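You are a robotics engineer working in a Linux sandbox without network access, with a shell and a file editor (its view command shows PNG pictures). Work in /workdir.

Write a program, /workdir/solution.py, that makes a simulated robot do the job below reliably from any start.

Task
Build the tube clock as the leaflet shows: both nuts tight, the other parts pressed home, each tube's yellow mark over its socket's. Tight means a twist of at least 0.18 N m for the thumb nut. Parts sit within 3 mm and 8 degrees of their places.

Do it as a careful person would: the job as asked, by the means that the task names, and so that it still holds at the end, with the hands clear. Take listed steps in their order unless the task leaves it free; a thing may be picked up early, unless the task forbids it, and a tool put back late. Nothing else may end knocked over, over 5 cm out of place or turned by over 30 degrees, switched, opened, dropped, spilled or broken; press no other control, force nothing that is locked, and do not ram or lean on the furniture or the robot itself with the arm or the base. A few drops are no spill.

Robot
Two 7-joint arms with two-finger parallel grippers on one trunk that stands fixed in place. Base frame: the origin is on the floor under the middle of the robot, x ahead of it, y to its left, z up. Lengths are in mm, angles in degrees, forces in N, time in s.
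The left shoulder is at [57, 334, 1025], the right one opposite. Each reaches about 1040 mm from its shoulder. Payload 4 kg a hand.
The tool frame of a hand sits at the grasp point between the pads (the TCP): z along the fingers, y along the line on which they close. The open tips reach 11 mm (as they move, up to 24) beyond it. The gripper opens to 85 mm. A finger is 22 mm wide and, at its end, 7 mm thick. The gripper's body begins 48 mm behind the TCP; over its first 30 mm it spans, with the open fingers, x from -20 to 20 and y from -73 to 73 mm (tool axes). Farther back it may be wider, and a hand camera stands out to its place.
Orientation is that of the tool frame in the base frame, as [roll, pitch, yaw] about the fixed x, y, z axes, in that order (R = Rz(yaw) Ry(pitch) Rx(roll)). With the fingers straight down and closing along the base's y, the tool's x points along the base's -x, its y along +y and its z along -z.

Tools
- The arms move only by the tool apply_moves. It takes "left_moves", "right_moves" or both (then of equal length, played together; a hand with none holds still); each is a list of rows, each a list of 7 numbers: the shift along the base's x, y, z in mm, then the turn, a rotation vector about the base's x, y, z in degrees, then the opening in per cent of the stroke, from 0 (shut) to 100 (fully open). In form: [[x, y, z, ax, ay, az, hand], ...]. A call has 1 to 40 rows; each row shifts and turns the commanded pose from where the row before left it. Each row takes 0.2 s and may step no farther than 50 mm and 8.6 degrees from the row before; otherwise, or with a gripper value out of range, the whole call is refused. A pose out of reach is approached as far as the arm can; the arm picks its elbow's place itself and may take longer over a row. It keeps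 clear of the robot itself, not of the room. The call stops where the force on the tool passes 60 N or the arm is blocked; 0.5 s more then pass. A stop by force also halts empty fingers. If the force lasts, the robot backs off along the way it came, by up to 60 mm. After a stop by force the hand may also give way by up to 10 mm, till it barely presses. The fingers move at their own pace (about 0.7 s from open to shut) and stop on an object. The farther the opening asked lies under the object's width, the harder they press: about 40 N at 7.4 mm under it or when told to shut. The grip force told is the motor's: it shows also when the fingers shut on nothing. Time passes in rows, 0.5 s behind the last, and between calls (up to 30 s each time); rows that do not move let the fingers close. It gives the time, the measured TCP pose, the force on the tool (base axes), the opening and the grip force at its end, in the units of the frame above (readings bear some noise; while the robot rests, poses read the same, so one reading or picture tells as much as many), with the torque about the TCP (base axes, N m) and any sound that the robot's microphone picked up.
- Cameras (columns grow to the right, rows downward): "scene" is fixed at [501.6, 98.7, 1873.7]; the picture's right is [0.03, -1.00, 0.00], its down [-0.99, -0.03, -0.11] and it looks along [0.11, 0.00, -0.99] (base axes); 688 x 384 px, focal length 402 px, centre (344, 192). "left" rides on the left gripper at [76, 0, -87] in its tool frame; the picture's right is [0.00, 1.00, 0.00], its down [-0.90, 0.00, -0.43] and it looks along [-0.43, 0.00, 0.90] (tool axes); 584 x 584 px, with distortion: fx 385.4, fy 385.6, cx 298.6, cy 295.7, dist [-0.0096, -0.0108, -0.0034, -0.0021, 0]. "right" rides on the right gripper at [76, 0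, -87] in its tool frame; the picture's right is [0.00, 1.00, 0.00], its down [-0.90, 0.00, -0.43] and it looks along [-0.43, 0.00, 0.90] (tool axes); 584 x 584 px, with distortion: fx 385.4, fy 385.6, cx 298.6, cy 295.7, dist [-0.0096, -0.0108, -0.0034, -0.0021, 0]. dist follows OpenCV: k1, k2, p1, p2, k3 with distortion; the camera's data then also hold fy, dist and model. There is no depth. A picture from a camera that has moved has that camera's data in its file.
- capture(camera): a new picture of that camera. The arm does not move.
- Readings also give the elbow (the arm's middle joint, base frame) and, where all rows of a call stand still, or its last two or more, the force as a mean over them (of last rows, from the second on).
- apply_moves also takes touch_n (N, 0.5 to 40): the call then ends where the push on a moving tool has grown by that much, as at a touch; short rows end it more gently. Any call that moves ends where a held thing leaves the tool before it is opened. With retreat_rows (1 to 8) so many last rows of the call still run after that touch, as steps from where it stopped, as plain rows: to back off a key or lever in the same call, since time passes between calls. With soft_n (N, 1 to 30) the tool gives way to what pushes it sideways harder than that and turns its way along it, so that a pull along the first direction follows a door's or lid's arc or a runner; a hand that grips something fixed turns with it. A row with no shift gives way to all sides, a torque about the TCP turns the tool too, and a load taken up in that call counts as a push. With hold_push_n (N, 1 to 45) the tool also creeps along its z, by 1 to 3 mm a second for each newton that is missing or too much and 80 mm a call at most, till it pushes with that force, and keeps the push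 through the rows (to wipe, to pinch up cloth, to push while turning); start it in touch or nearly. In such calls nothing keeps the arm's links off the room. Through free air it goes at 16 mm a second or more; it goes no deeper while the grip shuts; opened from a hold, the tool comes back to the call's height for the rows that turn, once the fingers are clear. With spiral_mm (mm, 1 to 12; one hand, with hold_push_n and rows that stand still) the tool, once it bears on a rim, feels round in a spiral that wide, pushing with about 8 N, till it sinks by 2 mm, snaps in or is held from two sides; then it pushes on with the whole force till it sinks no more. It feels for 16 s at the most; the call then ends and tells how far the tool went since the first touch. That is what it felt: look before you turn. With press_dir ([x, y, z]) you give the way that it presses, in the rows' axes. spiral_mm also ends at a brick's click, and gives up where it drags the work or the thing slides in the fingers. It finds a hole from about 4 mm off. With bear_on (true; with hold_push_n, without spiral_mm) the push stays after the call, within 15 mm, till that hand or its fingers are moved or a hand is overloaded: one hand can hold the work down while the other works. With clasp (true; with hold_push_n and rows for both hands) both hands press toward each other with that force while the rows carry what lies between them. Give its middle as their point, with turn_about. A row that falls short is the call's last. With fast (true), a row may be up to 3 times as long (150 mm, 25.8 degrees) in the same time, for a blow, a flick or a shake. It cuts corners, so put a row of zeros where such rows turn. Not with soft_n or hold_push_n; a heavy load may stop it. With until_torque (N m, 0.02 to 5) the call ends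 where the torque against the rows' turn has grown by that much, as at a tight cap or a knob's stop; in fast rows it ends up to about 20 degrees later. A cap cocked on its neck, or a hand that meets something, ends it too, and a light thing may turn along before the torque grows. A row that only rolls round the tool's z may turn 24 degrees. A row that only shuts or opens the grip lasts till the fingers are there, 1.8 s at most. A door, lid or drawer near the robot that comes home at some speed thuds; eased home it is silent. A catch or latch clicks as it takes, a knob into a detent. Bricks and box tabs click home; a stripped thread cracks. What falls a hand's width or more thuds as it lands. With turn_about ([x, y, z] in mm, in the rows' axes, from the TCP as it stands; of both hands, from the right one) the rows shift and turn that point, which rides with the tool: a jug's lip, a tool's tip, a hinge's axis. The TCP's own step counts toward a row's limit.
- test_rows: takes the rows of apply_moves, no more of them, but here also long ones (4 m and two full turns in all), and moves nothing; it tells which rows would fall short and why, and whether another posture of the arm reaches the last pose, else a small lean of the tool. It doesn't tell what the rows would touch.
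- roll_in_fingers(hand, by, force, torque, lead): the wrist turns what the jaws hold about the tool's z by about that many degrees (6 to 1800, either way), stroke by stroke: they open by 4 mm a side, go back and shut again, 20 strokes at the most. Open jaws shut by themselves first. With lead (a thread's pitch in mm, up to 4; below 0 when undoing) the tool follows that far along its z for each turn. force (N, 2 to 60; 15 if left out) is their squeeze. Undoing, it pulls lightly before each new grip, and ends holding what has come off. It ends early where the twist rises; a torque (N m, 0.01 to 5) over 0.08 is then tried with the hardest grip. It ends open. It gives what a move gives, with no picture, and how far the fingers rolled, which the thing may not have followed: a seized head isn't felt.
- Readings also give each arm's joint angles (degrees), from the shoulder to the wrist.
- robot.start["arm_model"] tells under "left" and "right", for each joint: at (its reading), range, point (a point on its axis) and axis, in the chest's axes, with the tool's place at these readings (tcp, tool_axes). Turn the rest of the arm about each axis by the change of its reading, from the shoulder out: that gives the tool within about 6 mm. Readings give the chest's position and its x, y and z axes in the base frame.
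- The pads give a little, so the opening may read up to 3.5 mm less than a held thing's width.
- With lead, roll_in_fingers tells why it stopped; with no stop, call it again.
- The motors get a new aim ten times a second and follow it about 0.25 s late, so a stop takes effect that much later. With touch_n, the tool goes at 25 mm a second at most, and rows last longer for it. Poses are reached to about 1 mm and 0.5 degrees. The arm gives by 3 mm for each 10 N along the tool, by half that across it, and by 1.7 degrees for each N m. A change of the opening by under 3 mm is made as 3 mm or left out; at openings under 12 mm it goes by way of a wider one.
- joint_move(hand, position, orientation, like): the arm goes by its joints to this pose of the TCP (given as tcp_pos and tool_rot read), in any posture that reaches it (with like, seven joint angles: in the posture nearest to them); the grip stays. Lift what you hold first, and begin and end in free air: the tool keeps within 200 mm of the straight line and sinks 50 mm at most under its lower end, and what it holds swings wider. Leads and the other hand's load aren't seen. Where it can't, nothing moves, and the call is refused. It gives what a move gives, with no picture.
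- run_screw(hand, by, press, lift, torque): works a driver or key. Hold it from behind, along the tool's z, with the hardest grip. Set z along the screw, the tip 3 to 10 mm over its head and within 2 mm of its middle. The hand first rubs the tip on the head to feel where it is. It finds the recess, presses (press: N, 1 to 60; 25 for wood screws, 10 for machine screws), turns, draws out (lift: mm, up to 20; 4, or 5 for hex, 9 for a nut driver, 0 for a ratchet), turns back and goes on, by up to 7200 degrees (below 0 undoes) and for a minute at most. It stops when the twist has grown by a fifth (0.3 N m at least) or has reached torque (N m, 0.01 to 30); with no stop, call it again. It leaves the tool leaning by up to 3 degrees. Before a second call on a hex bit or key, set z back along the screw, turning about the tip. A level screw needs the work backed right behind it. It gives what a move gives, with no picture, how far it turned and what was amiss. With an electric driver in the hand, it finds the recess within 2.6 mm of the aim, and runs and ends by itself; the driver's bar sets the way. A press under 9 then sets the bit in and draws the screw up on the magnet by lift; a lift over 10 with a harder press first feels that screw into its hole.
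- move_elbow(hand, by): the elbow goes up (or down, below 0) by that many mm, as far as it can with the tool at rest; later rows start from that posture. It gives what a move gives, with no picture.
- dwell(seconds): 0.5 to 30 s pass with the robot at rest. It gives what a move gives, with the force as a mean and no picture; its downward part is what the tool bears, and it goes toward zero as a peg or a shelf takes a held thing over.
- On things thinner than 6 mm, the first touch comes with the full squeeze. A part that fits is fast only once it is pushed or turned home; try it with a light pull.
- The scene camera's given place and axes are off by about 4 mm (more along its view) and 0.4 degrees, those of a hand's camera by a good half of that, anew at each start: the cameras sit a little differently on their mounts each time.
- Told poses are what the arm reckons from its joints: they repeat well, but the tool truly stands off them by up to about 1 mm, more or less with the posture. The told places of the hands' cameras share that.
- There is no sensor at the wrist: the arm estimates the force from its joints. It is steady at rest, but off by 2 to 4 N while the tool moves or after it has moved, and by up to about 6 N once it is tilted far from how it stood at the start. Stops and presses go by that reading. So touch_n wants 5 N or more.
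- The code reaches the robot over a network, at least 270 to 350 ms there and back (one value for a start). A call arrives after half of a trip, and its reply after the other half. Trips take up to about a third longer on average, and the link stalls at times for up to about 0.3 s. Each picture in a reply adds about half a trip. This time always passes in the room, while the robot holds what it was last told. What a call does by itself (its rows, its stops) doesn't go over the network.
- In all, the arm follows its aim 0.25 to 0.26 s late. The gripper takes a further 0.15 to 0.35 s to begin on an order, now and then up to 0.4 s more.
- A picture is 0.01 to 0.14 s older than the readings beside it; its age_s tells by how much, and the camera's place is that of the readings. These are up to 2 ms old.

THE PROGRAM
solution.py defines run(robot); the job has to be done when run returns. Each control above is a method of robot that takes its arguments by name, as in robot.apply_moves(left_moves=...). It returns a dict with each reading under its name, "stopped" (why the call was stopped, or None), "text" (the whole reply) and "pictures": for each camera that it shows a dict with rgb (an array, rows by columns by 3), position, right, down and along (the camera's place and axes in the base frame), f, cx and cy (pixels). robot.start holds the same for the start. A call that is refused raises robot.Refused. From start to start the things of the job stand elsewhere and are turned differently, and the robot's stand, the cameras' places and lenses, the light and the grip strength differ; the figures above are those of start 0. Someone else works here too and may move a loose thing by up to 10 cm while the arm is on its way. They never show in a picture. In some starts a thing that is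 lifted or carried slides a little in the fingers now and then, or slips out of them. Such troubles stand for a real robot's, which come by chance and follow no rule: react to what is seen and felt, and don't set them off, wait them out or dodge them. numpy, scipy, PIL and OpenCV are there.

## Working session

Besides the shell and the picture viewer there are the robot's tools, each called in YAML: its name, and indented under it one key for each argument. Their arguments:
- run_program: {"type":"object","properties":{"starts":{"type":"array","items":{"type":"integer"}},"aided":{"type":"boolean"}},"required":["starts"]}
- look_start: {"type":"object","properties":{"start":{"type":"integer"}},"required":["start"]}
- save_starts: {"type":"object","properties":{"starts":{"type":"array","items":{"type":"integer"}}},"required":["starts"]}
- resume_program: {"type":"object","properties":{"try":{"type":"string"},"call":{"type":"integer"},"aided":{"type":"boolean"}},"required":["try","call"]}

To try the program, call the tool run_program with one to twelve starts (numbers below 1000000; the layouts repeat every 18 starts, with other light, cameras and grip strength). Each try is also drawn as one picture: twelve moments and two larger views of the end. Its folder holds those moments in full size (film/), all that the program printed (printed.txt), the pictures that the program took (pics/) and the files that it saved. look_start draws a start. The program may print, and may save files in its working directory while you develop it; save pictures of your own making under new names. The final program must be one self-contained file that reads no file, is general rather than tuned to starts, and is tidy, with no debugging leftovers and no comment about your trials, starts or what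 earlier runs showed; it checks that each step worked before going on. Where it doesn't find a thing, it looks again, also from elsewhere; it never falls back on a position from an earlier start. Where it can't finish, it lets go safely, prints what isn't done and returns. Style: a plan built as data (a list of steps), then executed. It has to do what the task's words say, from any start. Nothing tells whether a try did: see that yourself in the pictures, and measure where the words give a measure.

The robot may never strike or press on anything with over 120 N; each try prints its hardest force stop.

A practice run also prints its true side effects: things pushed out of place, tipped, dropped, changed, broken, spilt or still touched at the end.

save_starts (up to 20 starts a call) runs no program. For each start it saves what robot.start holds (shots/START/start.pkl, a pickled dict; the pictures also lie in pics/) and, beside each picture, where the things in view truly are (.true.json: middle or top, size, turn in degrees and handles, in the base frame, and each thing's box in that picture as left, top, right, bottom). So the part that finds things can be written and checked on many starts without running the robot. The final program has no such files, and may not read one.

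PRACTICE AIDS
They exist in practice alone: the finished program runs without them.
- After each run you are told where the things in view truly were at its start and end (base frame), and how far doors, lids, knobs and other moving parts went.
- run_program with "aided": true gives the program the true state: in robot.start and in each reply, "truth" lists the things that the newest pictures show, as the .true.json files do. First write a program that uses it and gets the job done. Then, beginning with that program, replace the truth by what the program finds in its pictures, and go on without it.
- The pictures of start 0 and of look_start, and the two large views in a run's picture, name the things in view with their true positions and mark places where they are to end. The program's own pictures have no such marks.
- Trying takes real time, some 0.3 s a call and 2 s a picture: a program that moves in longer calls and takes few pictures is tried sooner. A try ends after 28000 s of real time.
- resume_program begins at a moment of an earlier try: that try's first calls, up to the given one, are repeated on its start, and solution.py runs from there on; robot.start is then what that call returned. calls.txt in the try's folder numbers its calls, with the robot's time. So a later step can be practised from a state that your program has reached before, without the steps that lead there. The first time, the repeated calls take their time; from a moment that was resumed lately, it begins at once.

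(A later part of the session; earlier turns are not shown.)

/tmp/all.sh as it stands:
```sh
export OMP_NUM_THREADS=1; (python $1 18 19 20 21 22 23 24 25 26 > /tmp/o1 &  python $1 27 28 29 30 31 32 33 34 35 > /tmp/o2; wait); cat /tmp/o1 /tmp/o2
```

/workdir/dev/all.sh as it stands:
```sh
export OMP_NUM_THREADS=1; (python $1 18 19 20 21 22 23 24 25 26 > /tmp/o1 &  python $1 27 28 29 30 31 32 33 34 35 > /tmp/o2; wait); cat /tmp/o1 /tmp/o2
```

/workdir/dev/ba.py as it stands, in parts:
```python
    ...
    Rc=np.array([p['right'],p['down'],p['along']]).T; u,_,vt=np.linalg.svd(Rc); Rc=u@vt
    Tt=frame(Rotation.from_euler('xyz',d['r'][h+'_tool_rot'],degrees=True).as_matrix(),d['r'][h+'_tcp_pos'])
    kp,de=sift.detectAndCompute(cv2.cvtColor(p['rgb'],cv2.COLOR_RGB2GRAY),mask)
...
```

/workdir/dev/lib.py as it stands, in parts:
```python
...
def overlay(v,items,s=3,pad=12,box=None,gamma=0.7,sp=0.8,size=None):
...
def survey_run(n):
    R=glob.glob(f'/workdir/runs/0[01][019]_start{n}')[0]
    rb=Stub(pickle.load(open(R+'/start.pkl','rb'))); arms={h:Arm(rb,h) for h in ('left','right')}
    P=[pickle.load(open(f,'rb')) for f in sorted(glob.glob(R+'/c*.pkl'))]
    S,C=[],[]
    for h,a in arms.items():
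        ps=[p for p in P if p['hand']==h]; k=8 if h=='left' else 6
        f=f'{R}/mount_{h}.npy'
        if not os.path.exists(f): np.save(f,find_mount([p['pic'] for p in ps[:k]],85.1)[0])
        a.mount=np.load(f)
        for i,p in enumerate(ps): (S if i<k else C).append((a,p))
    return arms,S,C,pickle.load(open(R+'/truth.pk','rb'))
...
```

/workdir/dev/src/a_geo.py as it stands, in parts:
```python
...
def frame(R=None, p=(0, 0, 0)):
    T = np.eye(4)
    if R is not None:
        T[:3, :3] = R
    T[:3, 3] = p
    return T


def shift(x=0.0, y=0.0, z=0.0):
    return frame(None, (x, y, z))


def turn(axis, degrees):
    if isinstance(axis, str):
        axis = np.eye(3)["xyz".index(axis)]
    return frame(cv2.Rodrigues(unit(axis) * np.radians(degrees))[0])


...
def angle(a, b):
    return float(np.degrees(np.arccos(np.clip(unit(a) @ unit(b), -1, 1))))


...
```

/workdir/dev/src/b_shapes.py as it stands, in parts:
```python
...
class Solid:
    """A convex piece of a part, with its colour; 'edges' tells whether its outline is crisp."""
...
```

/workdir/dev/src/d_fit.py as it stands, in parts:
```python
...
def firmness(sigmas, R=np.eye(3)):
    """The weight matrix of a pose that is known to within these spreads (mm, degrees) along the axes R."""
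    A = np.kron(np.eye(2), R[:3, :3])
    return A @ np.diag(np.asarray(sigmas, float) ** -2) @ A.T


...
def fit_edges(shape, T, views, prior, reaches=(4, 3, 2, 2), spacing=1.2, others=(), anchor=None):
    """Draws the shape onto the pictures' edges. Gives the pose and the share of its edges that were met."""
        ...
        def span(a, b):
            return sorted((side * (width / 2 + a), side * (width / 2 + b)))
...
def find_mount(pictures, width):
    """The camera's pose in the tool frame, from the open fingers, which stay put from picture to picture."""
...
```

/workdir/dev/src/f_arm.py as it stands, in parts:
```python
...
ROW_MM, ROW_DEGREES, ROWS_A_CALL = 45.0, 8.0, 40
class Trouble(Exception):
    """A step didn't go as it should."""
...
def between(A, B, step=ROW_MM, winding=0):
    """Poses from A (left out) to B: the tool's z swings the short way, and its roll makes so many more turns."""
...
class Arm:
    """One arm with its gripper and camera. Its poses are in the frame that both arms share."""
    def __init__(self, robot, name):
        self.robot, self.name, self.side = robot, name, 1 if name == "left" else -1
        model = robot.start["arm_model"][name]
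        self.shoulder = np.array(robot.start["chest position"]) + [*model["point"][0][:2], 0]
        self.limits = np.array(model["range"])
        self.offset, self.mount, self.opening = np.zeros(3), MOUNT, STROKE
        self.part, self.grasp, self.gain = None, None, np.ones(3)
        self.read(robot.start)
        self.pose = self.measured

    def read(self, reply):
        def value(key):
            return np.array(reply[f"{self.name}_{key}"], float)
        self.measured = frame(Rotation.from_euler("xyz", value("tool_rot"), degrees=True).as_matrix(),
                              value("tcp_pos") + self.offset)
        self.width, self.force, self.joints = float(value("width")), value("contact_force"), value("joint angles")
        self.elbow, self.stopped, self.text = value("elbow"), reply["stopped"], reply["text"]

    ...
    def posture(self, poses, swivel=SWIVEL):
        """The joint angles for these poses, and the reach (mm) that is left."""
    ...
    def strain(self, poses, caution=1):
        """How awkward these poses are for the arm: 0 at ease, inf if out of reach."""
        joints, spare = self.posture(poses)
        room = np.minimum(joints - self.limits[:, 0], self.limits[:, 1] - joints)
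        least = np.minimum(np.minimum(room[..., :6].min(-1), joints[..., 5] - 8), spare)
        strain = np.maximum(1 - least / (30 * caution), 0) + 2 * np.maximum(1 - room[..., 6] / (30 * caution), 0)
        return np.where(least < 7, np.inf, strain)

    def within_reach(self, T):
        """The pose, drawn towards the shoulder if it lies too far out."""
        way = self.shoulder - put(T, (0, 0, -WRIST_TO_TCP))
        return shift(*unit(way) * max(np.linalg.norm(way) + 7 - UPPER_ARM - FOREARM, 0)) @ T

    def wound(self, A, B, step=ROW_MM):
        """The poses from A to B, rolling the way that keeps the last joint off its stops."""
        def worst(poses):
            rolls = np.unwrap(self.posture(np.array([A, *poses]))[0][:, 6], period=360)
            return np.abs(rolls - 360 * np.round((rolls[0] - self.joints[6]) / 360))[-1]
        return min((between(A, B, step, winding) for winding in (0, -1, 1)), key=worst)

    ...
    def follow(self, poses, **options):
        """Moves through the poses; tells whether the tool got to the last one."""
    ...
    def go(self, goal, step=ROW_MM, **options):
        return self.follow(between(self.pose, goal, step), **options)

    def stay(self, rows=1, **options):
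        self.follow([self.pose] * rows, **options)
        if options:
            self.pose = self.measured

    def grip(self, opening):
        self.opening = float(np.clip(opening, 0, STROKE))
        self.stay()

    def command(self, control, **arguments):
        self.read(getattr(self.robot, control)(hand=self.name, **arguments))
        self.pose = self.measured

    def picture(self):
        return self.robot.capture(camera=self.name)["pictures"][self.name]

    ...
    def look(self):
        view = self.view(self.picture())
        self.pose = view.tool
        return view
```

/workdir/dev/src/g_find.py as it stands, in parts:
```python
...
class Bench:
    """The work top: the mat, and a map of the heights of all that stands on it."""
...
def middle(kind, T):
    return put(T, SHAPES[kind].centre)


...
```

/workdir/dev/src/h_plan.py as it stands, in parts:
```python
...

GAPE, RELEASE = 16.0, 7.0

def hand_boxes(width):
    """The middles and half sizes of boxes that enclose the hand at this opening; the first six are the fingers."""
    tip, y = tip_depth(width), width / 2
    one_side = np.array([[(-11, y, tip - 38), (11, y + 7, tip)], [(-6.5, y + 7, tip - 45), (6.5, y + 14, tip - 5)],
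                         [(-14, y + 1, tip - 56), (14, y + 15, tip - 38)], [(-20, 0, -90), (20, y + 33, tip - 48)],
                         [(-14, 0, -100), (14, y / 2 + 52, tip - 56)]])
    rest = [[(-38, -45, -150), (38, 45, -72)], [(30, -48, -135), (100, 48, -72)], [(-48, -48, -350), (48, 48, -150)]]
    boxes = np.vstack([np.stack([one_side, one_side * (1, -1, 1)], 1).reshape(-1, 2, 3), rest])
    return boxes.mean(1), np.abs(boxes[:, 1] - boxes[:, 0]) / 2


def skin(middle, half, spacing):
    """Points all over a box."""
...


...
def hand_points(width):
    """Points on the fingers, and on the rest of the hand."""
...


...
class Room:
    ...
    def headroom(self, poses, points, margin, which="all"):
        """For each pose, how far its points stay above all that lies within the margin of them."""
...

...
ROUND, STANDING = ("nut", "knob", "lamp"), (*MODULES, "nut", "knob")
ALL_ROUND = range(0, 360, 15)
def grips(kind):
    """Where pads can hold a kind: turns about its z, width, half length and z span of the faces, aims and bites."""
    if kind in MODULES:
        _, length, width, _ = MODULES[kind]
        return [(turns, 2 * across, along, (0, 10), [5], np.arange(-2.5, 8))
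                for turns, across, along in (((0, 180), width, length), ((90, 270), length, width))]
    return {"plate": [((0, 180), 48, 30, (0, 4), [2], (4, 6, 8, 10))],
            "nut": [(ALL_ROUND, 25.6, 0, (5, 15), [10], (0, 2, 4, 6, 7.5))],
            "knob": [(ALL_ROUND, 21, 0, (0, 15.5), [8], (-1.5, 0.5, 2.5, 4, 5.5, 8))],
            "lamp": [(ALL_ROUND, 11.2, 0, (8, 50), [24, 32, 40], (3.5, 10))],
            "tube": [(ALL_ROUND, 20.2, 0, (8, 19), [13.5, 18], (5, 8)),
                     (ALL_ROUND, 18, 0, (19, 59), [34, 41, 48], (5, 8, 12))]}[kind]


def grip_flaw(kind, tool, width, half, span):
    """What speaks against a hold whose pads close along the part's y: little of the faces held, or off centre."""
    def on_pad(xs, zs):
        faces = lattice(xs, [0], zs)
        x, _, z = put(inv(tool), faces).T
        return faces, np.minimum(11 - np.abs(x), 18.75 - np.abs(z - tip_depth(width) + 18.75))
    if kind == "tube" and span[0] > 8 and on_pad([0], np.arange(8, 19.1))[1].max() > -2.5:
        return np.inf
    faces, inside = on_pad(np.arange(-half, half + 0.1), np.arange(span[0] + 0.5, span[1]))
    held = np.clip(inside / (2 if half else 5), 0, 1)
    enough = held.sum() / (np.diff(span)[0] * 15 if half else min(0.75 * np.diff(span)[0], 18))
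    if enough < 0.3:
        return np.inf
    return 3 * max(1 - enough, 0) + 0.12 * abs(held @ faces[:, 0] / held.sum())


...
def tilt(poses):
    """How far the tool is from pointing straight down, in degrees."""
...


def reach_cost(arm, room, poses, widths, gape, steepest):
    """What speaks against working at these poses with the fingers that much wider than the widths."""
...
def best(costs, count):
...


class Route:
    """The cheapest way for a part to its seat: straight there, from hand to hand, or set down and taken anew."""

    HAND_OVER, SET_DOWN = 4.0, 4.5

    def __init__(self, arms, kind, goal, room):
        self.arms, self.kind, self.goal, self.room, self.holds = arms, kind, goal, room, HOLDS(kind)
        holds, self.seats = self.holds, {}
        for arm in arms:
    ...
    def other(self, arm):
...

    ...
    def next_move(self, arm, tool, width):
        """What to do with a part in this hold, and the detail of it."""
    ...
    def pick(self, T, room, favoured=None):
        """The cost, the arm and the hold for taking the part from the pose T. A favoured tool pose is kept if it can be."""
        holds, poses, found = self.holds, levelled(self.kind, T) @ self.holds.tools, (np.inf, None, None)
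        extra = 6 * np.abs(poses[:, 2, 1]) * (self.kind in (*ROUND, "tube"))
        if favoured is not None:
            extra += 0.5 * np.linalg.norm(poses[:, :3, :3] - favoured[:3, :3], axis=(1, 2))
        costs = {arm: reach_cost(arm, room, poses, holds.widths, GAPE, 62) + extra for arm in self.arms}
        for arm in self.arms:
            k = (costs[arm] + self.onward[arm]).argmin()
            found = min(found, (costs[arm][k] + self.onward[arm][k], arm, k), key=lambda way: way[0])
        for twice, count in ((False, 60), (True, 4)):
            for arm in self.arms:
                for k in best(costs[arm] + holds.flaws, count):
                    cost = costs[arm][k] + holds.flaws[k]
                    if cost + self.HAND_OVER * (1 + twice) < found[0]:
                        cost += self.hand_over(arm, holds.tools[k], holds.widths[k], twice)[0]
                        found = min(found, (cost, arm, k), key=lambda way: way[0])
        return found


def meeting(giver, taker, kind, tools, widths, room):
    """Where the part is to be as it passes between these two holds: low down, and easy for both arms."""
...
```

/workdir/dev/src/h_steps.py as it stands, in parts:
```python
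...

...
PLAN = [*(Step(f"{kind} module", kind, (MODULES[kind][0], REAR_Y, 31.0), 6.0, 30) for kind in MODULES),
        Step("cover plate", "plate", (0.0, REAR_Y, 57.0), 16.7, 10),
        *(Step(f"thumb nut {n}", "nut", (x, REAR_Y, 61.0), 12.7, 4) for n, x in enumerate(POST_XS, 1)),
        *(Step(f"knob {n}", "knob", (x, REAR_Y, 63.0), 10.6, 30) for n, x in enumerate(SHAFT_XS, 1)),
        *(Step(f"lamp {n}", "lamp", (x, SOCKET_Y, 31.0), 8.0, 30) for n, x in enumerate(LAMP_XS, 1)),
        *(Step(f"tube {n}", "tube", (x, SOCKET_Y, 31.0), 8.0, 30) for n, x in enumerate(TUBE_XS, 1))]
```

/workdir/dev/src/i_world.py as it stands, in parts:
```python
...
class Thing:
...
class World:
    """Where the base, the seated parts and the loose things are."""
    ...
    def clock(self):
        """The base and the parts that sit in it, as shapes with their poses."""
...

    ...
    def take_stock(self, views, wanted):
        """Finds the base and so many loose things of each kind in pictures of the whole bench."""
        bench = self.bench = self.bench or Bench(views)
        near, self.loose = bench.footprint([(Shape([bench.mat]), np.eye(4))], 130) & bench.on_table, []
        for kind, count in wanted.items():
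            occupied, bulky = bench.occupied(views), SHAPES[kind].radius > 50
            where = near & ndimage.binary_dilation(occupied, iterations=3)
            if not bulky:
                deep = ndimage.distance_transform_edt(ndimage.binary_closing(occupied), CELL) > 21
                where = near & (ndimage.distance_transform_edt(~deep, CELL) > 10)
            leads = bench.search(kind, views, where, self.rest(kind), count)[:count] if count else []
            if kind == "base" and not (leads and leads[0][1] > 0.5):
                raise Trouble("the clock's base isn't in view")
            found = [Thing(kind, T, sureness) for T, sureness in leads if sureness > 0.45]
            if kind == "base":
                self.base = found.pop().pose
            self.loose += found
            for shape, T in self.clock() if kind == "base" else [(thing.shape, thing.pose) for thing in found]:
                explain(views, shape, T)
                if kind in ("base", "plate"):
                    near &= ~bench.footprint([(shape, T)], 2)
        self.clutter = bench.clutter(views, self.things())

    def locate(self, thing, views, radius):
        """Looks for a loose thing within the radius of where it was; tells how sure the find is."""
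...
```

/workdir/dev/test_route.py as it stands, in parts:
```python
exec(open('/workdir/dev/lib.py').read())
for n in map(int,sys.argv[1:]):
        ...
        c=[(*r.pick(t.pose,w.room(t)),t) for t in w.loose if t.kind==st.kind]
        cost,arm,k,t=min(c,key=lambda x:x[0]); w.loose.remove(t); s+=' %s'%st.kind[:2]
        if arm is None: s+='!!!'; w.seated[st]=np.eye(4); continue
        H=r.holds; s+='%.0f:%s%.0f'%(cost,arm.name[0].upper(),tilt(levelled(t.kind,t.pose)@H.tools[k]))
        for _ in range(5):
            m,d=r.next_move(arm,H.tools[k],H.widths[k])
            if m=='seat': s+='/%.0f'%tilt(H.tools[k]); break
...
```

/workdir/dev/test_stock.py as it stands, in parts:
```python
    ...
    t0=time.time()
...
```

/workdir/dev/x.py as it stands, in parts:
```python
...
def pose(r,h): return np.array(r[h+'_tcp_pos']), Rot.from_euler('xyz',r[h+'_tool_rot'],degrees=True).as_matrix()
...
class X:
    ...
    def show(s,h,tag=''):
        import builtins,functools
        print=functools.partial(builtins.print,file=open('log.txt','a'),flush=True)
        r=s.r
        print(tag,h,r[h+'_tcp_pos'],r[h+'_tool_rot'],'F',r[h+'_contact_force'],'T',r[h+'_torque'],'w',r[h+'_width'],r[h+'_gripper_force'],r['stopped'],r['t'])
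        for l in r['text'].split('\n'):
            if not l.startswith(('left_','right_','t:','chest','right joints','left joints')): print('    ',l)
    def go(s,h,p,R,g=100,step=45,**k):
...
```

View /workdir/pics/a.png

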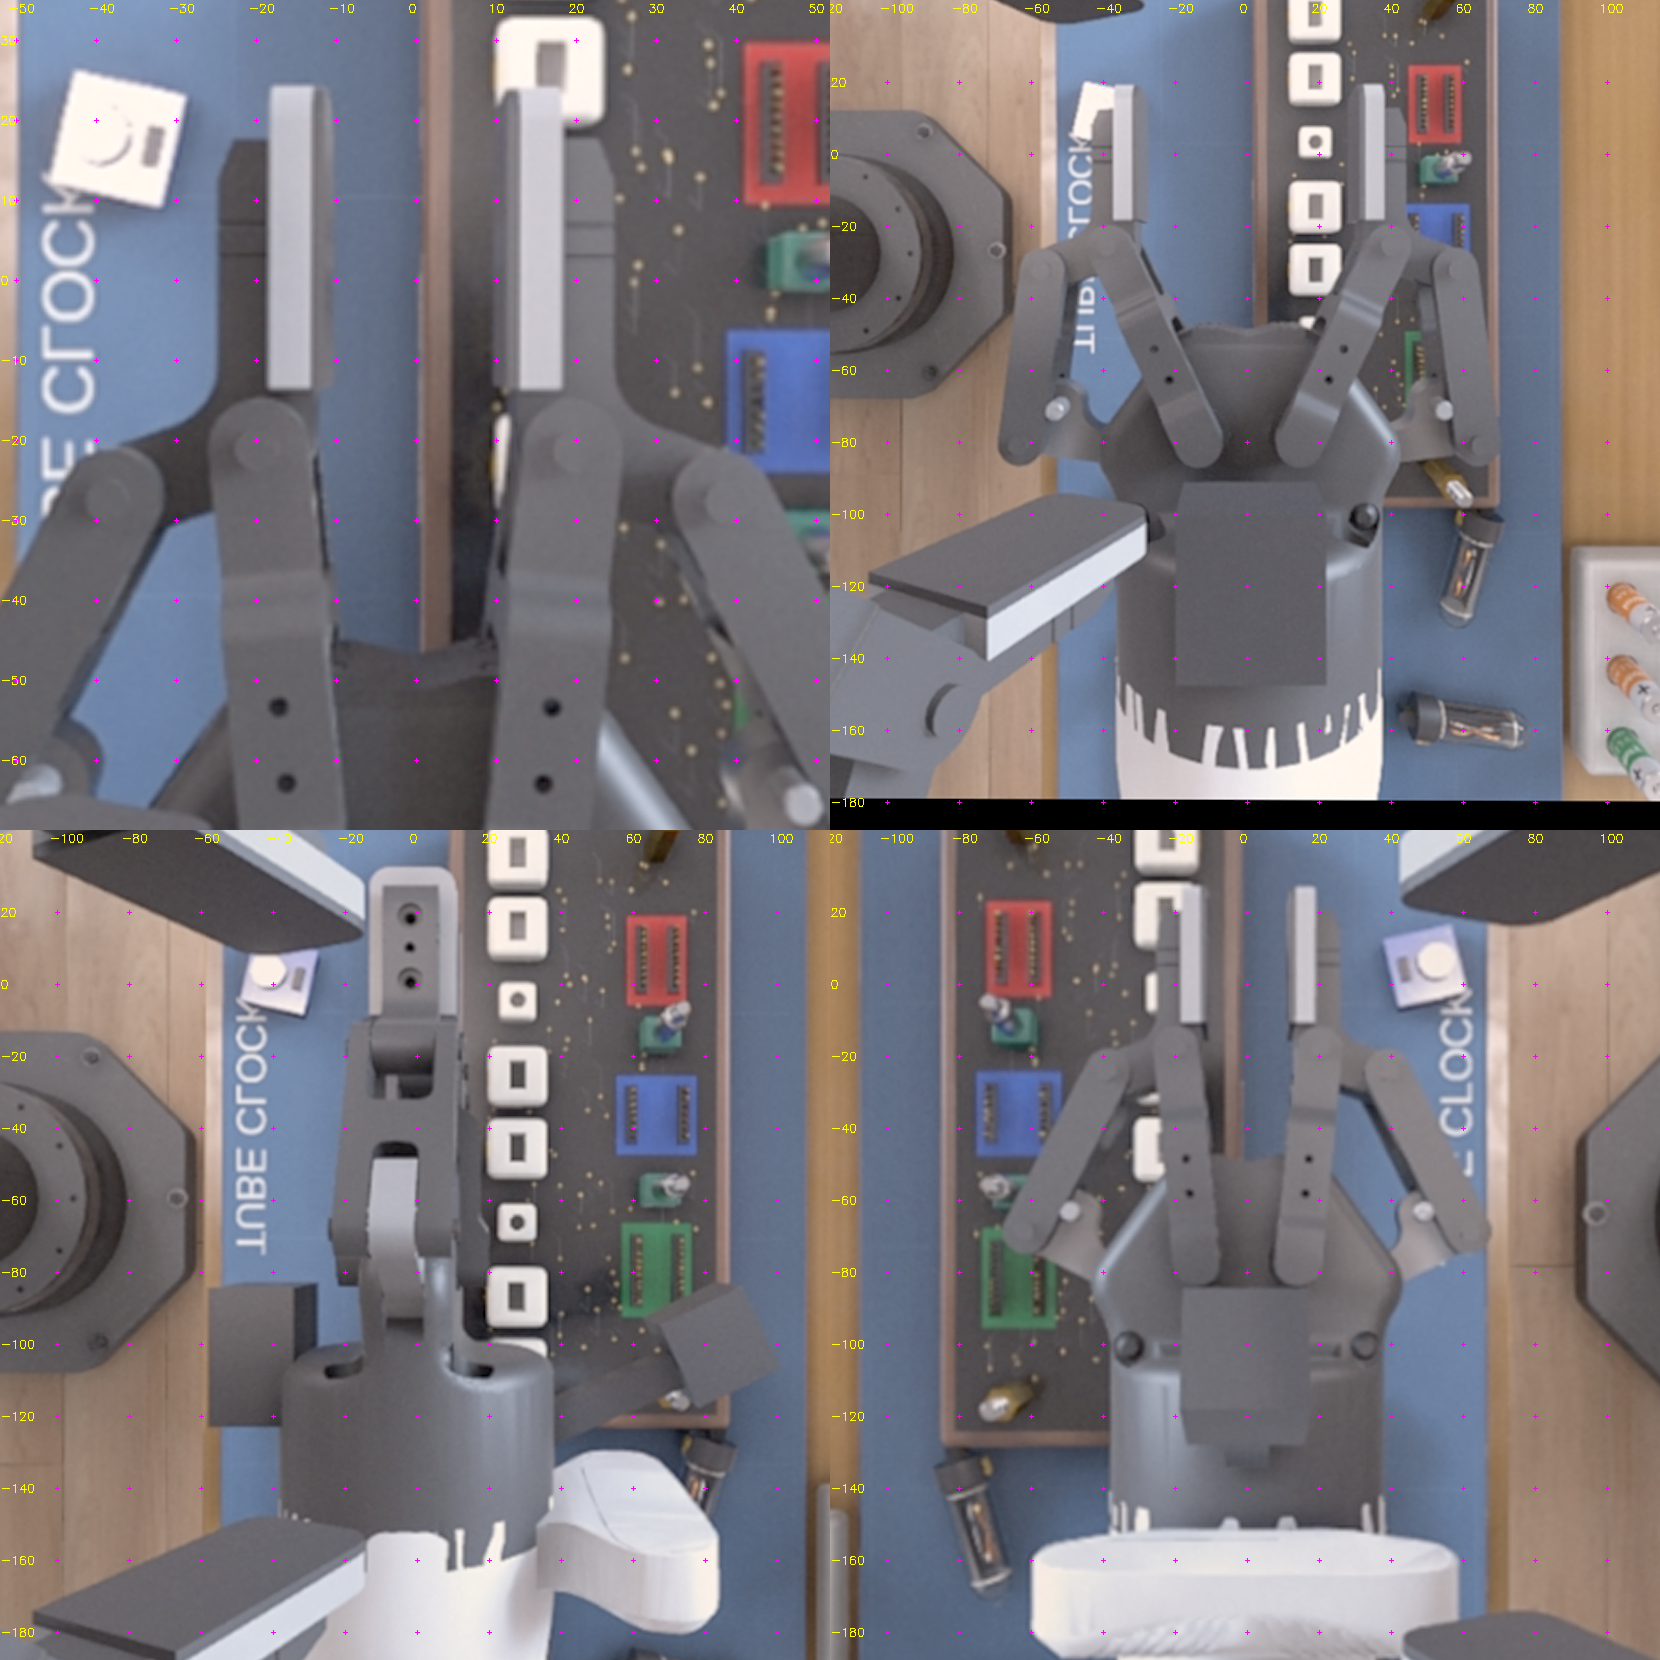

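```bash
cd /workdir && python - <<'E'
p='/workdir/dev/src/h_plan.py'; s=open(p).read()
a=s.index('    one_side = np.array('); b=s.index('    boxes = np.vstack([np.stack')
s=s[:a]+'''    one_side = np.array([[(-11, y, tip - 38), (11, y + 7, tip)], [(-6.5, y + 7, tip - 42), (6.5, y + 13.3, tip - 6.5)],
                         [(-14, y + 1, tip - 58), (14, y + 15, tip - 39)], [(-14, y + 15, tip - 58), (14, y + 34, tip - 44)],
                         [(-20, 5, -90), (20, 58 + 0.19 * width, tip - 57)]])
    rest = [[(-20, -20, -100), (20, 20, -47)], [(-38, -42, -150), (38, 42, -97)], [(36, -14, -124), (99, 14, -84)],
            [(-58, -17, -125), (-30, 17, -86)], [(0, -48, -184), (84, 48, -132)], [(-46, -46, -350), (46, 46, -150)]]
'''+s[b:]
s=s.replace('GAPE, RELEASE = 16.0, 7.0','GAPE, RELEASE, GAPE_PRICES = 16.0, 7.0, {16.0: 0.0, 10.0: 0.4, 6.0: 1.4}')
s=s.replace('''                     (ALL_ROUND, 18, 0, (19, 59), [34, 41, 48], (5, 8, 12))]}[kind]''','''                     (ALL_ROUND, 18, 0, (19, 59), [34, 41, 48], (3.5, 6, 8, 12)),
                     ((0, 180), 6, 5, (1, 8), [-5, -7], (3, 6)), ((90, 270), 11, 3, (1, 8), [-5, -7], (3, 6))]}[kind]''')
s=s.replace('''    if kind == "tube" and span[0] > 8 and on_pad([0], np.arange(8, 19.1))[1].max() > -2.5:
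        return np.inf
''','''    on_peg = kind == "tube" and span[0] < 8
    if kind == "tube" and width < 20 and on_pad((-10, 0, 10) if on_peg else [0], np.arange(8, 19.1))[1].max() > -1.9:
        return np.inf
''')
s=s.replace('''    enough = held.sum() / (np.diff(span)[0] * 15 if half else min(0.75 * np.diff(span)[0], 18))''','''    enough = held.sum() / (np.diff(span)[0] * min(15, 2 * half) if half else min(0.75 * np.diff(span)[0], 18))''')
s=s.replace('''/ held.sum())
''','''/ held.sum()) + 1.5 * on_peg
''')
s=s.replace('''"tube": [(ALL_ROUND, 20.2, 0, (8, 19), [13.5, 18], (5, 8)),''','''"tube": [(ALL_ROUND, 20.2, 0, (8, 19), [9, 13.5, 18], (3.5, 6, 8)),''')
s=s.replace('''        costs = {arm: reach_cost(arm, room, poses, holds.widths, GAPE, 62) + extra for arm in self.arms}
''','''        gapes = {arm: np.array([reach_cost(arm, room, poses, holds.widths, gape, 62) + price
                                for gape, price in GAPE_PRICES.items()]) for arm in self.arms}
        costs = {arm: gapes[arm].min(0) + extra for arm in self.arms}
''')
s=s.replace('''        return found


def meeting''','''        cost, arm, k = found
        return Pick(cost, arm, k, poses[k], list(GAPE_PRICES)[gapes[arm][:, k].argmin()]) if arm else Pick(*found, None, 0)


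def meeting''')
s=s.replace('''class Route:''','''Pick = collections.namedtuple("Pick", "cost arm hold tool gape")


class Route:''')
s=s.replace('"""The cost, the arm and the hold for taking the part from the pose T. A favoured tool pose is kept if it can be."""','"""The best way to take the part from the pose T. A favoured tool pose is kept if it can be."""')
open(p,'w').write(s)
p='/workdir/dev/test_route.py'; s=open(p).read()
s=s.replace("cost,arm,k,t=min(c,key=lambda x:x[0])","cost,arm,k,_,gape,t=min(c,key=lambda x:x[0])")
s=s.replace("if arm is None: s+='!!!';","if arm is None: s+='!!!%s'%middle(t.kind,t.pose)[:2].astype(int);")
s=s.replace("        for _ in range(5):","        s+={16:'',10:'g',6:'G'}[gape]+('p' if H.widths[k]<11.1 else '')\n        for _ in range(5):")
s=s.replace("        w.seated[st]=np.eye(4)\n    print","        w.seated[st]=np.eye(4)\n        if cost<1.5 or st.kind=='tube' and cost<6.5: s=s[:s.rindex(' ')]+' .'\n    print")
open(p,'w').write(s)
E
bash dev/all.sh dev/test_route.py
```

```text
Still running in the background as job /tmp/bash_jobs.1000/aafbdce8f3f3 (pid 3405).
```

```bash
cat /tmp/bash_jobs.1000/aafbdce8f3f3/stdout /tmp/bash_jobs.1000/aafbdce8f3f3/stderr; cd /workdir; OMP_NUM_THREADS=1 python -m cProfile -s tottime dev/test_route.py 24 2>&1 | head -20
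```

```text
0 120  dr11:R15/15 ti19:R14>L/15 po8:R0/0 . . . . . . . . . . tu7:L15>R/0 tu14:L0>R/0 tu16:L15g>R>L/0
1 199  dr8:R3/0 ti8:R0/0 po14:R17/30 . . . . . . . . . tu7:R15>L/0 tu9:L3>R>L/0 tu8:L4>R>L/0 tu9:R15>L^>R/0
2 93  . ti2:L0/0 po4:R15/15 . . . . . . . . . tu8:L2>R^>L/0 tu9:L2>R^>L/0 tu9:L3g>R/0 tu14:L1>R/0
3 64  dr!!![847 -14] ti9:R1_L/15 po3:R16/15 pl2:R30/30 nu5:R2_L/0 . . kn2:R11/15 . . . . . . tu9:L2>R>L/15 tu11:L15>R/0
4 32  . . . . . . . . . . . . . tu7:R15>L/0 tu!!![662 161] tu!!![547 364]
5 86  dr9:L0/0 ti13:R30/30 po22:R4>L_R/15 pl2:R30/30 . nu!!![ 560 -274] . . . . . tu10:L3>R>L/0 tu10:L14g>R>L/0 tu18:L15>R/15 tu18:L23G>R/0 tu20:L0G>R>L/15
6 57  dr3:L8/15 ti!!![757  -1] . . . nu5:L13_R/0 . . . . . tu7:L1g>R/15 . . tu17:L0Gp>R/0 tu!!![574 144]
7 53  dr2:L1/0 ti6:R29/30 po23:R1>L_R/15 pl2:R30/30 . nu!!![ 703 -123] kn2:L15/15 . . . . . . tu8:R15>L/0 tu10:L15>R/0 tu17:L29>R>L/15
8 124  . . . . nu5:R7_L/0 nu15:L34>R/0 . . . . . . . . tu9:L0>R>L/0 tu!!![754  93]
9 112  . ti8:R1_L/0 po3:R15/15 . . nu5:L27/0 . . . . . tu8:L4>R/15 . tu9:L1>R>L/0 tu9:R4>L>R/0 tu10:L0gp>R/0
10 57  dr9:L20_L/0 ti3:L15/15 po3:R15/15 pl2:R30/30 nu5:R9_L/0 nu!!![ 702 -394] kn2:R15/15 kn!!![ 700 -395] . . . . . tu10:L1gp>R/15 tu17:L1Gp>R/0 tu!!![711 326]
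11 124  dr10:L16/15 ti10:R0/0 po14:R15>L/0 . . . . . . . . . . . tu9:L1>R^>L/0 tu12:L15>R>L/0
12 65  . ti9:R6_L/0 po6:R1_R/0 . . . . . . . . . . . . tu7:L15>R/0
13 65  dr!!![768 -50] . po2:R30/0 . . nu!!![749  32] . . . . . . . tu10:L1>R^>L/0 tu9:L2g>R^>L/0 tu!!![591 388]
14 86  . ti2:R2/0 . . . . . . . . . . . tu8:L3>R^>L/0 tu13:L1>R>L/0 tu!!![597 322]
15 34  dr6:R1_L/0 ti4:R15/15 po3:R15/15 . nu5:R5_L/0 nu!!![774 103] . . . . . . tu7:L29>R/15 tu7:L31>R/15 tu16:L0Gp>R/0 tu!!![648 262]
16 149  dr4:L1G/0 . . . nu5:R2_L/0 nu6:R17_R/0 . . . . . tu7:L1>R/15 . tu9:L11>R>L^/0 . tu14:L1>R/0
17 87  dr3:L16/15 ti3:R14/15 po11:R15>L/0 . . . . . . . . . . tu8:L15>R/0 tu11:L16>R>L/0 tu12:L15>R>L/0
6 67  dr3:L8/15 ti!!![757  -1] . . . nu5:L13_R/0 . . . . . tu7:L1g>R/15 . . tu17:L0Gp>R/0 tu!!![574 144]
         3167759 function calls (3150926 primitive calls) in 68.222 seconds

   Ordered by: internal time

   ncalls  tottime  percall  cumtime  percall filename:lineno(function)
   100255   20.080    0.000   20.080    0.000 {method 'reduce' of 'numpy.ufunc' objects}
     5535   13.341    0.002   28.406    0.005 h_plan.py:51(headroom)
     3254   12.020    0.004   31.425    0.010 h_plan.py:31(hands_apart)
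    12626    8.748    0.001   14.610    0.001 g_find.py:54(cells)
    18247    4.187    0.000    4.248    0.000 _methods.py:98(_clip)
    21481    1.482    0.000    1.482    0.000 {method 'astype' of 'numpy.ndarray' objects}
     2448    0.466    0.000    0.751    0.000 b_shapes.py:30(distance)
     7077    0.318    0.000    0.533    0.000 b_shapes.py:21(entry)
    29195    0.305    0.000    0.313    0.000 a_geo.py:33(put)
     1167    0.272    0.000   31.970    0.027 h_plan.py:198(passing)
    75396    0.256    0.000    0.256    0.000 {built-in method numpy.array}
      405    0.251    0.001    0.251    0.001 {dilate}
    27771    0.249    0.000    0.249    0.000 {Rodrigues}
        1    0.239    0.239    0.427    0.427 d_look.py:38(evidence_table)
```

```bash
cd /workdir
cat > dev/src/j_job.py <<'E'
# ---------------------------------------------------------------- doing the job

HOVER = 45.0
SURVEY = {"right": (-60, -230, -400), "left": (70, 230, 390, 550)}


def downward(yaw=0.0, lean=0.0):
    """The tool pointing down, with its camera towards the yaw and its fingers leaning that way."""
    return turn("z", yaw) @ turn("y", -lean) @ frame(np.diag([1.0, -1, -1]))


def raised(T, level):
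    return shift(z=max(level - T[2, 3], 0)) @ T


def small(step, mm, degrees):
    return np.linalg.norm(step[:3]) < mm and np.linalg.norm(step[3:]) < degrees


class Job:
    def __init__(self, robot):
        self.robot, self.world = robot, World()
        self.arms = [Arm(robot, "left"), Arm(robot, "right")]

    # ------------------------------------------------------------ getting about

    def outline(self, arm):
        """Points on the hand and on what it holds."""
        points = [*hand_points(round(max(arm.opening, arm.width)))]
        if arm.part:
            low, high = arm.part.shape.corners.min(0), arm.part.shape.corners.max(0)
            points.append(put(arm.grasp, skin((low + high) / 2, (high - low) / 2, 15)))
        return np.vstack(points)

    def travel(self, arm, goal):
        """Takes the hand up, across and down to the goal, no higher than it must."""
        step, points = 28 if arm.part else ROW_MM, self.outline(arm)
        room = self.world.room() if self.world.base is not None else None
        for level in np.arange(min(arm.pose[2, 3], goal[2, 3]), 1100, 15).tolist() + [1100]:
            start = arm.within_reach(raised(arm.pose, level))
            across = [arm.within_reach(T) for T in (start, *arm.wound(start, raised(goal, level), step))]
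            if room is None or room.headroom(np.array(across), points, 22).min() > 12:
                break
        up = between(arm.pose, start, 20) if not small(gap(arm.pose, start), 1, 1) else []
        down = between(across[-1], goal, 20) if not small(gap(across[-1], goal), 0.1, 0.1) else []
        if arm.follow(up + across[0 if up else 1:] + (across[-1:] + down if down else [])):
            return self.check_hold(arm)
        self.check_hold(arm)
        if "out of reach" not in arm.text:
            raise Trouble(f"the {arm.name} arm was stopped on its way: {arm.stopped}")
        arm.go(arm.within_reach(raised(arm.pose, max(level + 70, 980))))
        self.swing(arm, arm.within_reach(raised(goal, max(level + 70, 980))))
        if not arm.go(goal, 20):
            raise Trouble(f"the {arm.name} arm can't get there")
        self.check_hold(arm)

    def swing(self, arm, goal):
        """Goes by the joints to the goal, in the arm's usual posture."""
        try:
            arm.command("joint_move", position=(goal[:3, 3] - arm.offset).tolist(), like=arm.posture(goal)[0].tolist(),
                        orientation=Rotation.from_matrix(goal[:3, :3]).as_euler("xyz", degrees=True).tolist())
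        except self.robot.Refused as refusal:
            raise Trouble(f"the {arm.name} arm can't get there") from refusal

    def park(self, arm):
        place = shift(420, arm.side * 480, 1060) @ downward()
        if not small(gap(arm.pose, place), 20, 20):
            self.travel(arm, place)

    def make_way(self, arm):
        self.park(self.arms[1 - self.arms.index(arm)])

    def check_hold(self, arm):
        if arm.part and not arm.held - 4.5 < arm.width < arm.held + 3:
            kind, arm.part = arm.part.kind, None
            raise Trouble(f"the {kind} isn't in the {arm.name} hand as it should be")

    # ------------------------------------------------------------ looking

    def survey(self):
        """Looks over the whole bench with both hands."""
        views, tool = [], downward(0, 10)
        for arm in self.arms[::-1]:
            self.make_way(arm)
            arm.opening, pictures = STROKE, []
            for x, y in [(580, y) for y in SURVEY[arm.name][::-1]] + [(770, y) for y in SURVEY[arm.name]]:
                self.travel(arm, shift(*(x, y, 1060) - (tool @ MOUNT)[:3, 3]) @ tool)
                pictures.append(arm.picture())
            if arm.mount is MOUNT:
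                arm.mount = find_mount(pictures, arm.width)[0]
            views += [arm.view(picture) for picture in pictures]
        done = collections.Counter(step.kind for step in self.world.seated)
        self.world.take_stock(views, {kind: count - done[kind] for kind, count in COUNTS.items()})

    def see_grasp(self, arm, view):
        """Measures how the part lies between the fingers."""
        part, T = arm.part, view.tool @ arm.grasp
        spread = np.array([2, 0.3, 2, 0.5, 4, 0.5])
        prior = np.linalg.inv(np.linalg.inv(firmness(spread, view.tool)) + (part.kind == "tube") * 36 *
                              np.outer(*[np.r_[0, 0, 0, T[:3, 2]]] * 2))
        T, met = fit_edges(part.shape, T, [view], prior, (8, 6, 4, 3, 2, 2), 0.7)
        arm.grasp = inv(view.tool) @ T
        return met

    def see_base(self, arm, view):
        """Measures where the base stands."""
        world = self.world
        hiding = world.clock()[1:] + ([(arm.part.shape, view.tool @ arm.grasp)] if arm.part else [])
        world.base, met = fit_edges(BASE, world.base, [view], firmness([3, 3, 2, 0.15, 0.15, 1]), (9, 7, 5, 3, 2, 2), 1.2, hiding)
        return met

    # ------------------------------------------------------------ picking up

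    def fetch(self, route):
        """Picks up a loose part of the route's kind; gives the arm that holds it."""
        world = self.world
        ways = [(route.pick(thing.pose, world.room(thing)), thing) for thing in world.loose if thing.kind == route.kind]
        if not ways:
            raise Trouble(f"no {route.kind} is to be seen")
        (pick, thing), views = min(ways, key=lambda way: way[0].cost + 20 * max(0.8 - way[1].sureness, 0)), []
        for _ in range(6):
            if not pick.arm:
                raise Trouble(f"the {route.kind} lies where the fingers can't get at it")
            arm, width, last = pick.arm, route.holds.widths[pick.hold], pick
            self.make_way(arm)
            arm.opening = min(width + 45, STROKE)
            aside = shift(*-40 * pick.tool[:3, 0] * (1, 1, 0) + 50 * UP) if not views else np.eye(4)
            self.travel(arm, self.clear_over(arm, aside @ shift(z=HOVER) @ pick.tool))
            views.append(arm.look())
            thing.pose, thing.sureness = world.locate(thing, views[-3:], 8)
            if thing.sureness < 0.6:
                views = views[-1:]
                thing.pose, thing.sureness = world.locate(thing, views, 125)
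            if thing.sureness < 0.55:
                world.loose.remove(thing)
                raise Trouble(f"the {route.kind} isn't where it was")
            pick = route.pick(thing.pose, world.room(thing), last.tool)
            if len(views) > 1 and pick.arm is arm and small(gap(last.tool, pick.tool), 15, 20):
                return self.take(pick, thing, route.holds)
        raise Trouble(f"the {route.kind} can't be made out")

    def clear_over(self, arm, T):
        """The pose, raised until the hand is well clear of all things, and within reach."""
        lack = 8 - self.world.room().headroom(T[None], self.outline(arm), 8)[0]
        return arm.within_reach(shift(z=max(lack, 0)) @ T)

    def take(self, pick, thing, holds):
        arm, width = pick.arm, holds.widths[pick.hold]
        arm.opening = width + pick.gape
        arm.go(self.clear_over(arm, shift(z=25) @ pick.tool), 15)
        arm.go(pick.tool, 5, touch_n=8)
        if not small(gap(arm.measured, pick.tool), 3, 3):
            arm.go(shift(z=30) @ arm.pose, 15)
            raise Trouble(f"something is in the way of the fingers at the {thing.kind}")
        arm.grip(0)
        self.world.loose.remove(thing)
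        arm.part, arm.held, arm.grasp = thing, width, inv(holds.tools[pick.hold])
        self.check_hold(arm)
        arm.go(arm.within_reach(shift(z=30) @ arm.pose), 8)
        self.check_hold(arm)
        self.see_grasp(arm, arm.look())
        return arm

    def let_go(self, arm, gape):
        """Opens the fingers a little and lifts them off the part."""
        arm.part = None
        arm.grip(arm.held + gape)
        arm.go(self.clear_over(arm, shift(z=HOVER) @ arm.pose), 8)

    # ------------------------------------------------------------ changing the hold

    def hand_over(self, giver, route, hold):
        """Passes the part to the other hand; gives that arm."""
        taker, part = route.other(giver), giver.part
        tool, width = route.holds.tools[hold], route.holds.widths[hold]
        place = meeting(giver, taker, part.kind, (inv(giver.grasp), tool), (giver.held, width), self.world.room())
        self.travel(giver, place @ inv(giver.grasp))
        self.see_grasp(giver, giver.look())
        place = giver.pose @ giver.grasp
        taker.opening = width + GAPE
        self.travel(taker, place @ tool @ shift(z=-120))
        taker.go(place @ tool @ shift(z=-30), 20)
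        taker.look()
        taker.go(place @ tool, 5, touch_n=8)
        if not small(gap(taker.measured, place @ tool), 3, 3):
            taker.go(taker.pose @ shift(z=-120), 20)
            raise Trouble(f"the hands can't pass the {part.kind}")
        taker.grip(0)
        taker.part, taker.held, taker.grasp = part, width, inv(tool)
        self.check_hold(taker)
        giver.part = None
        giver.grip(giver.held + GAPE)
        giver.go(giver.pose @ shift(z=-70), 12)
        giver.look()
        self.park(giver)
        self.see_grasp(taker, taker.look())
        self.check_hold(taker)
        return taker

    def set_down(self, arm, route):
        """Stands the part upright on a free spot of the mat, where it can be taken in a better hold."""
        world, part, holds = self.world, arm.part, route.holds
        room, grid = world.room(), world.bench.grid[::10, ::10].reshape(-1, 2)
        free = ndimage.distance_transform_edt(np.abs(room.maps["all"] - MAT_Z) < 2, CELL)[::10, ::10].ravel()
        way = np.abs(grid - (580, world.base[1, 3] / 2)).sum(1) / 150 + np.maximum(55 - free, 0) / 10
        spots = best(np.where(free > 28, way, np.inf), 12)
        poses = np.array([shift(*grid[k], MAT_Z) @ turn("z", yaw) for k in spots for yaw in ALL_ROUND]).reshape(-1, 4, 4)
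        cost = np.repeat(way[spots], len(ALL_ROUND))
        cost += reach_cost(arm, room, shift(z=2) @ poses @ inv(arm.grasp), np.full(len(poses), arm.held), RELEASE, 60)
        if part.kind not in ROUND:
            cost += reach_cost(self.arms[route.next_arm], room, poses @ holds.tools[route.next_hold],
                               np.full(len(poses), holds.widths[route.next_hold]), GAPE, 60)
        if not np.isfinite(cost).any():
            raise Trouble(f"there is no place to set the {part.kind} down")
        spot = poses[cost.argmin()]
        self.travel(arm, shift(z=15) @ spot @ inv(arm.grasp))
        self.see_grasp(arm, arm.look())
        arm.go(shift(z=6) @ spot @ inv(arm.grasp), 6)
        arm.go(shift(z=-3) @ spot @ inv(arm.grasp), 1.5, touch_n=5)
        part.pose = spot
        self.let_go(arm, RELEASE + 3)
        world.loose.append(part)

    # ------------------------------------------------------------ seating

    def seat_error(self, arm, step, spin):
        """The step that would take the held part to its seat."""
        return gap(arm.measured @ arm.grasp, self.world.base @ shift(*step.place) @ spin)

    def align(self, arm, step, spin):
        """Brings the part by sight to just over its seat."""
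        def tool(height):
            return self.world.base @ shift(*step.place) @ shift(z=step.entry + height) @ spin @ inv(arm.grasp)
        self.travel(arm, tool(14))
        for _ in range(5):
            view = arm.look()
            self.see_grasp(arm, view)
            self.see_base(arm, view)
            miss = gap(arm.pose, tool(3))
            if np.hypot(*miss[:2]) < 0.6 and small(miss, 2, 1.0):
                break
            arm.go(tool(3), 5)
            self.check_hold(arm)

    def press(self, arm, step, spin):
        """Pushes the part down into its seat."""
        arm.go(shift(z=-step.entry - 6) @ arm.pose, 1.0, touch_n=7)
        print("touch", self.seat_error(arm, step, spin))
        arm.stay(6, hold_push_n=step.push, press_dir=[0, 0, -1],
                 **({"spiral_mm": 3} if self.seat_error(arm, step, spin)[2] < 1.5 - step.entry else {}))
        print("pushed", self.seat_error(arm, step, spin))
        view = arm.look()
        self.see_grasp(arm, view)
        self.see_base(arm, view)
        print("seen", self.seat_error(arm, step, spin))
        self.world.seated[step] = spin
        self.let_go(arm, RELEASE)
        arm.look()

    def screw(self, arm, step, spin):
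        arm.go(shift(z=-step.entry) @ arm.pose, 1.0, touch_n=5)
        print("touch", self.seat_error(arm, step, spin))
        arm.look()
        for _ in range(4):
            arm.command("roll_in_fingers", by=1800, lead=1.0, torque=0.3, force=20)
            print("rolled", self.seat_error(arm, step, spin), arm.stopped)
            arm.look()
            if arm.stopped:
                break
        self.world.seated[step] = spin
        self.let_go(arm, RELEASE + 3)
        arm.look()

    def install(self, step):
        """Gets a part of the step's kind into its seat."""
        route = Route(self.arms, step.kind, self.world.base @ shift(*step.place), self.world.room())
        arm = self.fetch(route)
        for _ in range(6):
            move, detail = route.next_move(arm, inv(arm.grasp), arm.held)
            if move == "pass":
                arm = self.hand_over(arm, route, detail)
            elif move == "stand":
                self.set_down(arm, route)
                arm = self.fetch(route)
            else:
                self.align(arm, step, detail)
                return (self.screw if step.kind == "nut" else self.press)(arm, step, detail)
        raise Trouble(f"no hold was found in which to seat the {step.kind}")
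E
python - <<'E'
p='/workdir/dev/src/f_arm.py'; s=open(p).read()
s=s.replace("self.part, self.grasp, self.gain = None, None, np.ones(3)","self.part, self.grasp, self.held, self.gain = None, None, 0.0, np.ones(3)")
open(p,'w').write(s)
p='/workdir/dev/src/i_world.py'; s=open(p).read()
s=s.replace('''            self.loose += found
''','''            if kind == "plate" and found and found[0].pose[:3, 0] @ self.base[:3, 0] < 0:
                found[0].pose = found[0].pose @ turn("z", 180)
            self.loose += found
''')
open(p,'w').write(s)
E
cat > dev/exp.py <<'E'
exec(open('/workdir/dev/lib.py').read())
import traceback,builtins,shutil
LOG=open('log.txt','a')
def log(*a): builtins.print(*a,file=LOG,flush=True)
def print(*a): log('  #',*a)
def down(yaw=0,tilt=0): return downward(yaw,tilt)
class Spy:
    """logs every call"""
    def __init__(s,robot,n=0): s.robot=robot; s.start=robot.start; s.Refused=robot.Refused; s.n=n; s.truth=robot.start.get('truth'); s.last=robot.start; s.mute=False
    def __getattr__(s,name):
        def f(**k):
            s.n+=1
            try: r=getattr(s.robot,name)(**k)
            except s.Refused as e: log(s.n,name,'REFUSED',e); raise
            if name=='capture':
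                s.truth=r.get('truth'); h=k['camera']; s.shot=s.n
                pickle.dump({'pic':r['pictures'][h],'hand':h,'truth':s.truth,'w':s.last.get(h+'_width')},open('c%03d.pkl'%s.n,'wb')); return r
            if name=='test_rows': log(s.n,'test',r['text'][:300]); return r
            s.last=r; h=k.get('hand') or ('left' if 'left_moves' in k else 'right')
            o={a:b for a,b in k.items() if not a.endswith('_moves') and a not in('hand','like','orientation','position')}
            log(s.n,name[:5],h[0],*(['%s=%s'%(a,np.round(b,2).tolist()) for a,b in o.items()]),r[h+'_tcp_pos'],'F',r[h+'_contact_force'],*(['M',r[h+'_torque']] if o else []),'w',r[h+'_width'],round(r[h+'_gripper_force']),'J',np.round(r[h+'_joint angles']).astype(int).tolist()[2:],'t',round(r['t']))
            for l in r['text'].split('\n'):
                if l and not l.startswith(('left_','right_','t:','chest','right joints','left joints')): log('    >',l.replace("; the commanded pose now lies on the row's line, as far along as the tool got",'').replace('the force on the tool changed by as much as was asked','TOUCH')[:260])
            return r
        return f
def save(name,v,items,**k):
    try: cv2.imwrite(name+'.png',overlay(v,items,**k))
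    except Exception as e: log('nosave',e)
def wrap(cls,name):
    def deco(g):
        f=getattr(cls,name); setattr(cls,name,lambda self,*a,**k: g(f,self,*a,**k))
    return deco
SPY=[None]
def truth_of(kind,T):
    c=middle(kind,T); ts=[t for t in SPY[0].truth or [] if kind in t['name']]
    if not ts: return ''
    t=min(ts,key=lambda t:np.linalg.norm(t['centre']-c)); return 'err %s tilt %s/%.0f'%((c-t['centre']).round(1),t['tilt'],angle(T[:3,2],UP))
@wrap(Job,'see_grasp')
def _(f,job,arm,view,*a,**k):
    g=arm.grasp; r=f(job,arm,view,*a,**k); T=view.tool@arm.grasp
    log('  grasp',SPY[0].shot,gap(g,arm.grasp).round(1),np.round(r,2),truth_of(arm.part.kind,T)); save('o%03dg'%SPY[0].shot,view,[(arm.part.shape,T)],size=380,pad=30); return r
@wrap(Job,'see_base')
def _(f,job,arm,view,*a,**k):
    g=job.world.base; r=f(job,arm,view,*a,**k)
    log('  base',SPY[0].shot,gap(g,job.world.base).round(1),np.round(r,2),job.world.base[:3,3].round(1)); save('o%03db'%SPY[0].shot,view,[(BASE,job.world.base)],box=(0,0,584,584),s=1.5); return r
@wrap(World,'locate')
def _(f,w,thing,views,radius):
    g=thing.pose; t=time.time(); T,s=f(w,thing,views,radius)
    log('  locate',SPY[0].shot,thing.kind,radius,gap(g,T).round(1),round(s,2),truth_of(thing.kind,T),'%.0fs'%(time.time()-t)); save('o%03dl'%SPY[0].shot,views[-1],[(thing.shape,T)],size=380,pad=30); return T,s
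@wrap(Route,'pick')
def _(f,r,*a,**k):
    t=time.time(); p=f(r,*a,**k); log('  pick',round(p.cost,1),*([p.arm.name,'tilt %.0f'%tilt(p.tool),'w',r.holds.widths[p.hold],'gape',p.gape,'flaw %.1f'%r.holds.flaws[p.hold]] if p.arm else []),'%.0fs'%(time.time()-t)); return p
@wrap(Route,'next_move')
def _(f,r,*a,**k):
    m=f(r,*a,**k); log('  move',m[0]); return m
def dump(job,tag):
    w=job.world
    st=dict(arms=[{k:(v if k!='part' else v and (v.kind,v.pose)) for k,v in a.__dict__.items() if k!='robot'} for a in job.arms],
            world={k:v for k,v in w.__dict__.items() if k not in('bench','loose','seated')},bench=w.bench.__dict__|{'mat':w.bench.mat.points},
            loose=[(t.kind,t.pose,t.sureness) for t in w.loose],seated={s.name:v for s,v in w.seated.items()},n=SPY[0].n,t=SPY[0].last['t'],start=SPY[0].start)
    pickle.dump(st,open('s%03d.pk'%SPY[0].n,'wb')); log('== state',SPY[0].n,tag)
    d='/workdir/states'; os.makedirs(d,exist_ok=True); shutil.copy('s%03d.pk'%SPY[0].n,d+'/%s.pk'%key(SPY[0].last))
def key(r): return '%.1f_%.0f_%.0f'%(r['t'],r['left_tcp_pos'][0]*10,r['right_tcp_pos'][0]*10)
def restore(st,robot):
    job=Job.__new__(Job); job.robot=robot; job.arms=[]; w=job.world=World(); w.__dict__.update(st['world'])
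    for d in st['arms']:
        a=Arm.__new__(Arm); a.__dict__.update(d); a.robot=robot; a.part=a.part and Thing(*a.part); job.arms.append(a)
    w.bench=Bench.__new__(Bench); w.bench.__dict__.update(st['bench']); w.bench.mat=Solid(st['bench']['mat'],'mat')
    w.loose=[Thing(*t) for t in st['loose']]; w.seated={s:st['seated'][s.name] for s in PLAN if s.name in st['seated']}
    return job
def begin(robot):
    if robot.start['t']==0:
        SPY[0]=Spy(robot); pickle.dump(robot.start,open('start.pkl','wb')); job=Job(SPY[0]); job.survey(); return job
    st=pickle.load(open('/workdir/states/%s.pk'%key(robot.start),'rb')); SPY[0]=Spy(robot,st['n']); return restore(st,SPY[0])
E
cat > solution.py <<'E'
exec(open('/workdir/dev/exp.py').read())
def run(robot):
    job=begin(robot)
    for step in PLAN[:11]:
        if step in job.world.seated: continue
        dump(job,step.name)
        try: job.install(step)
        except Exception: log(traceback.format_exc()); return
E
```

```text
(no output)
```

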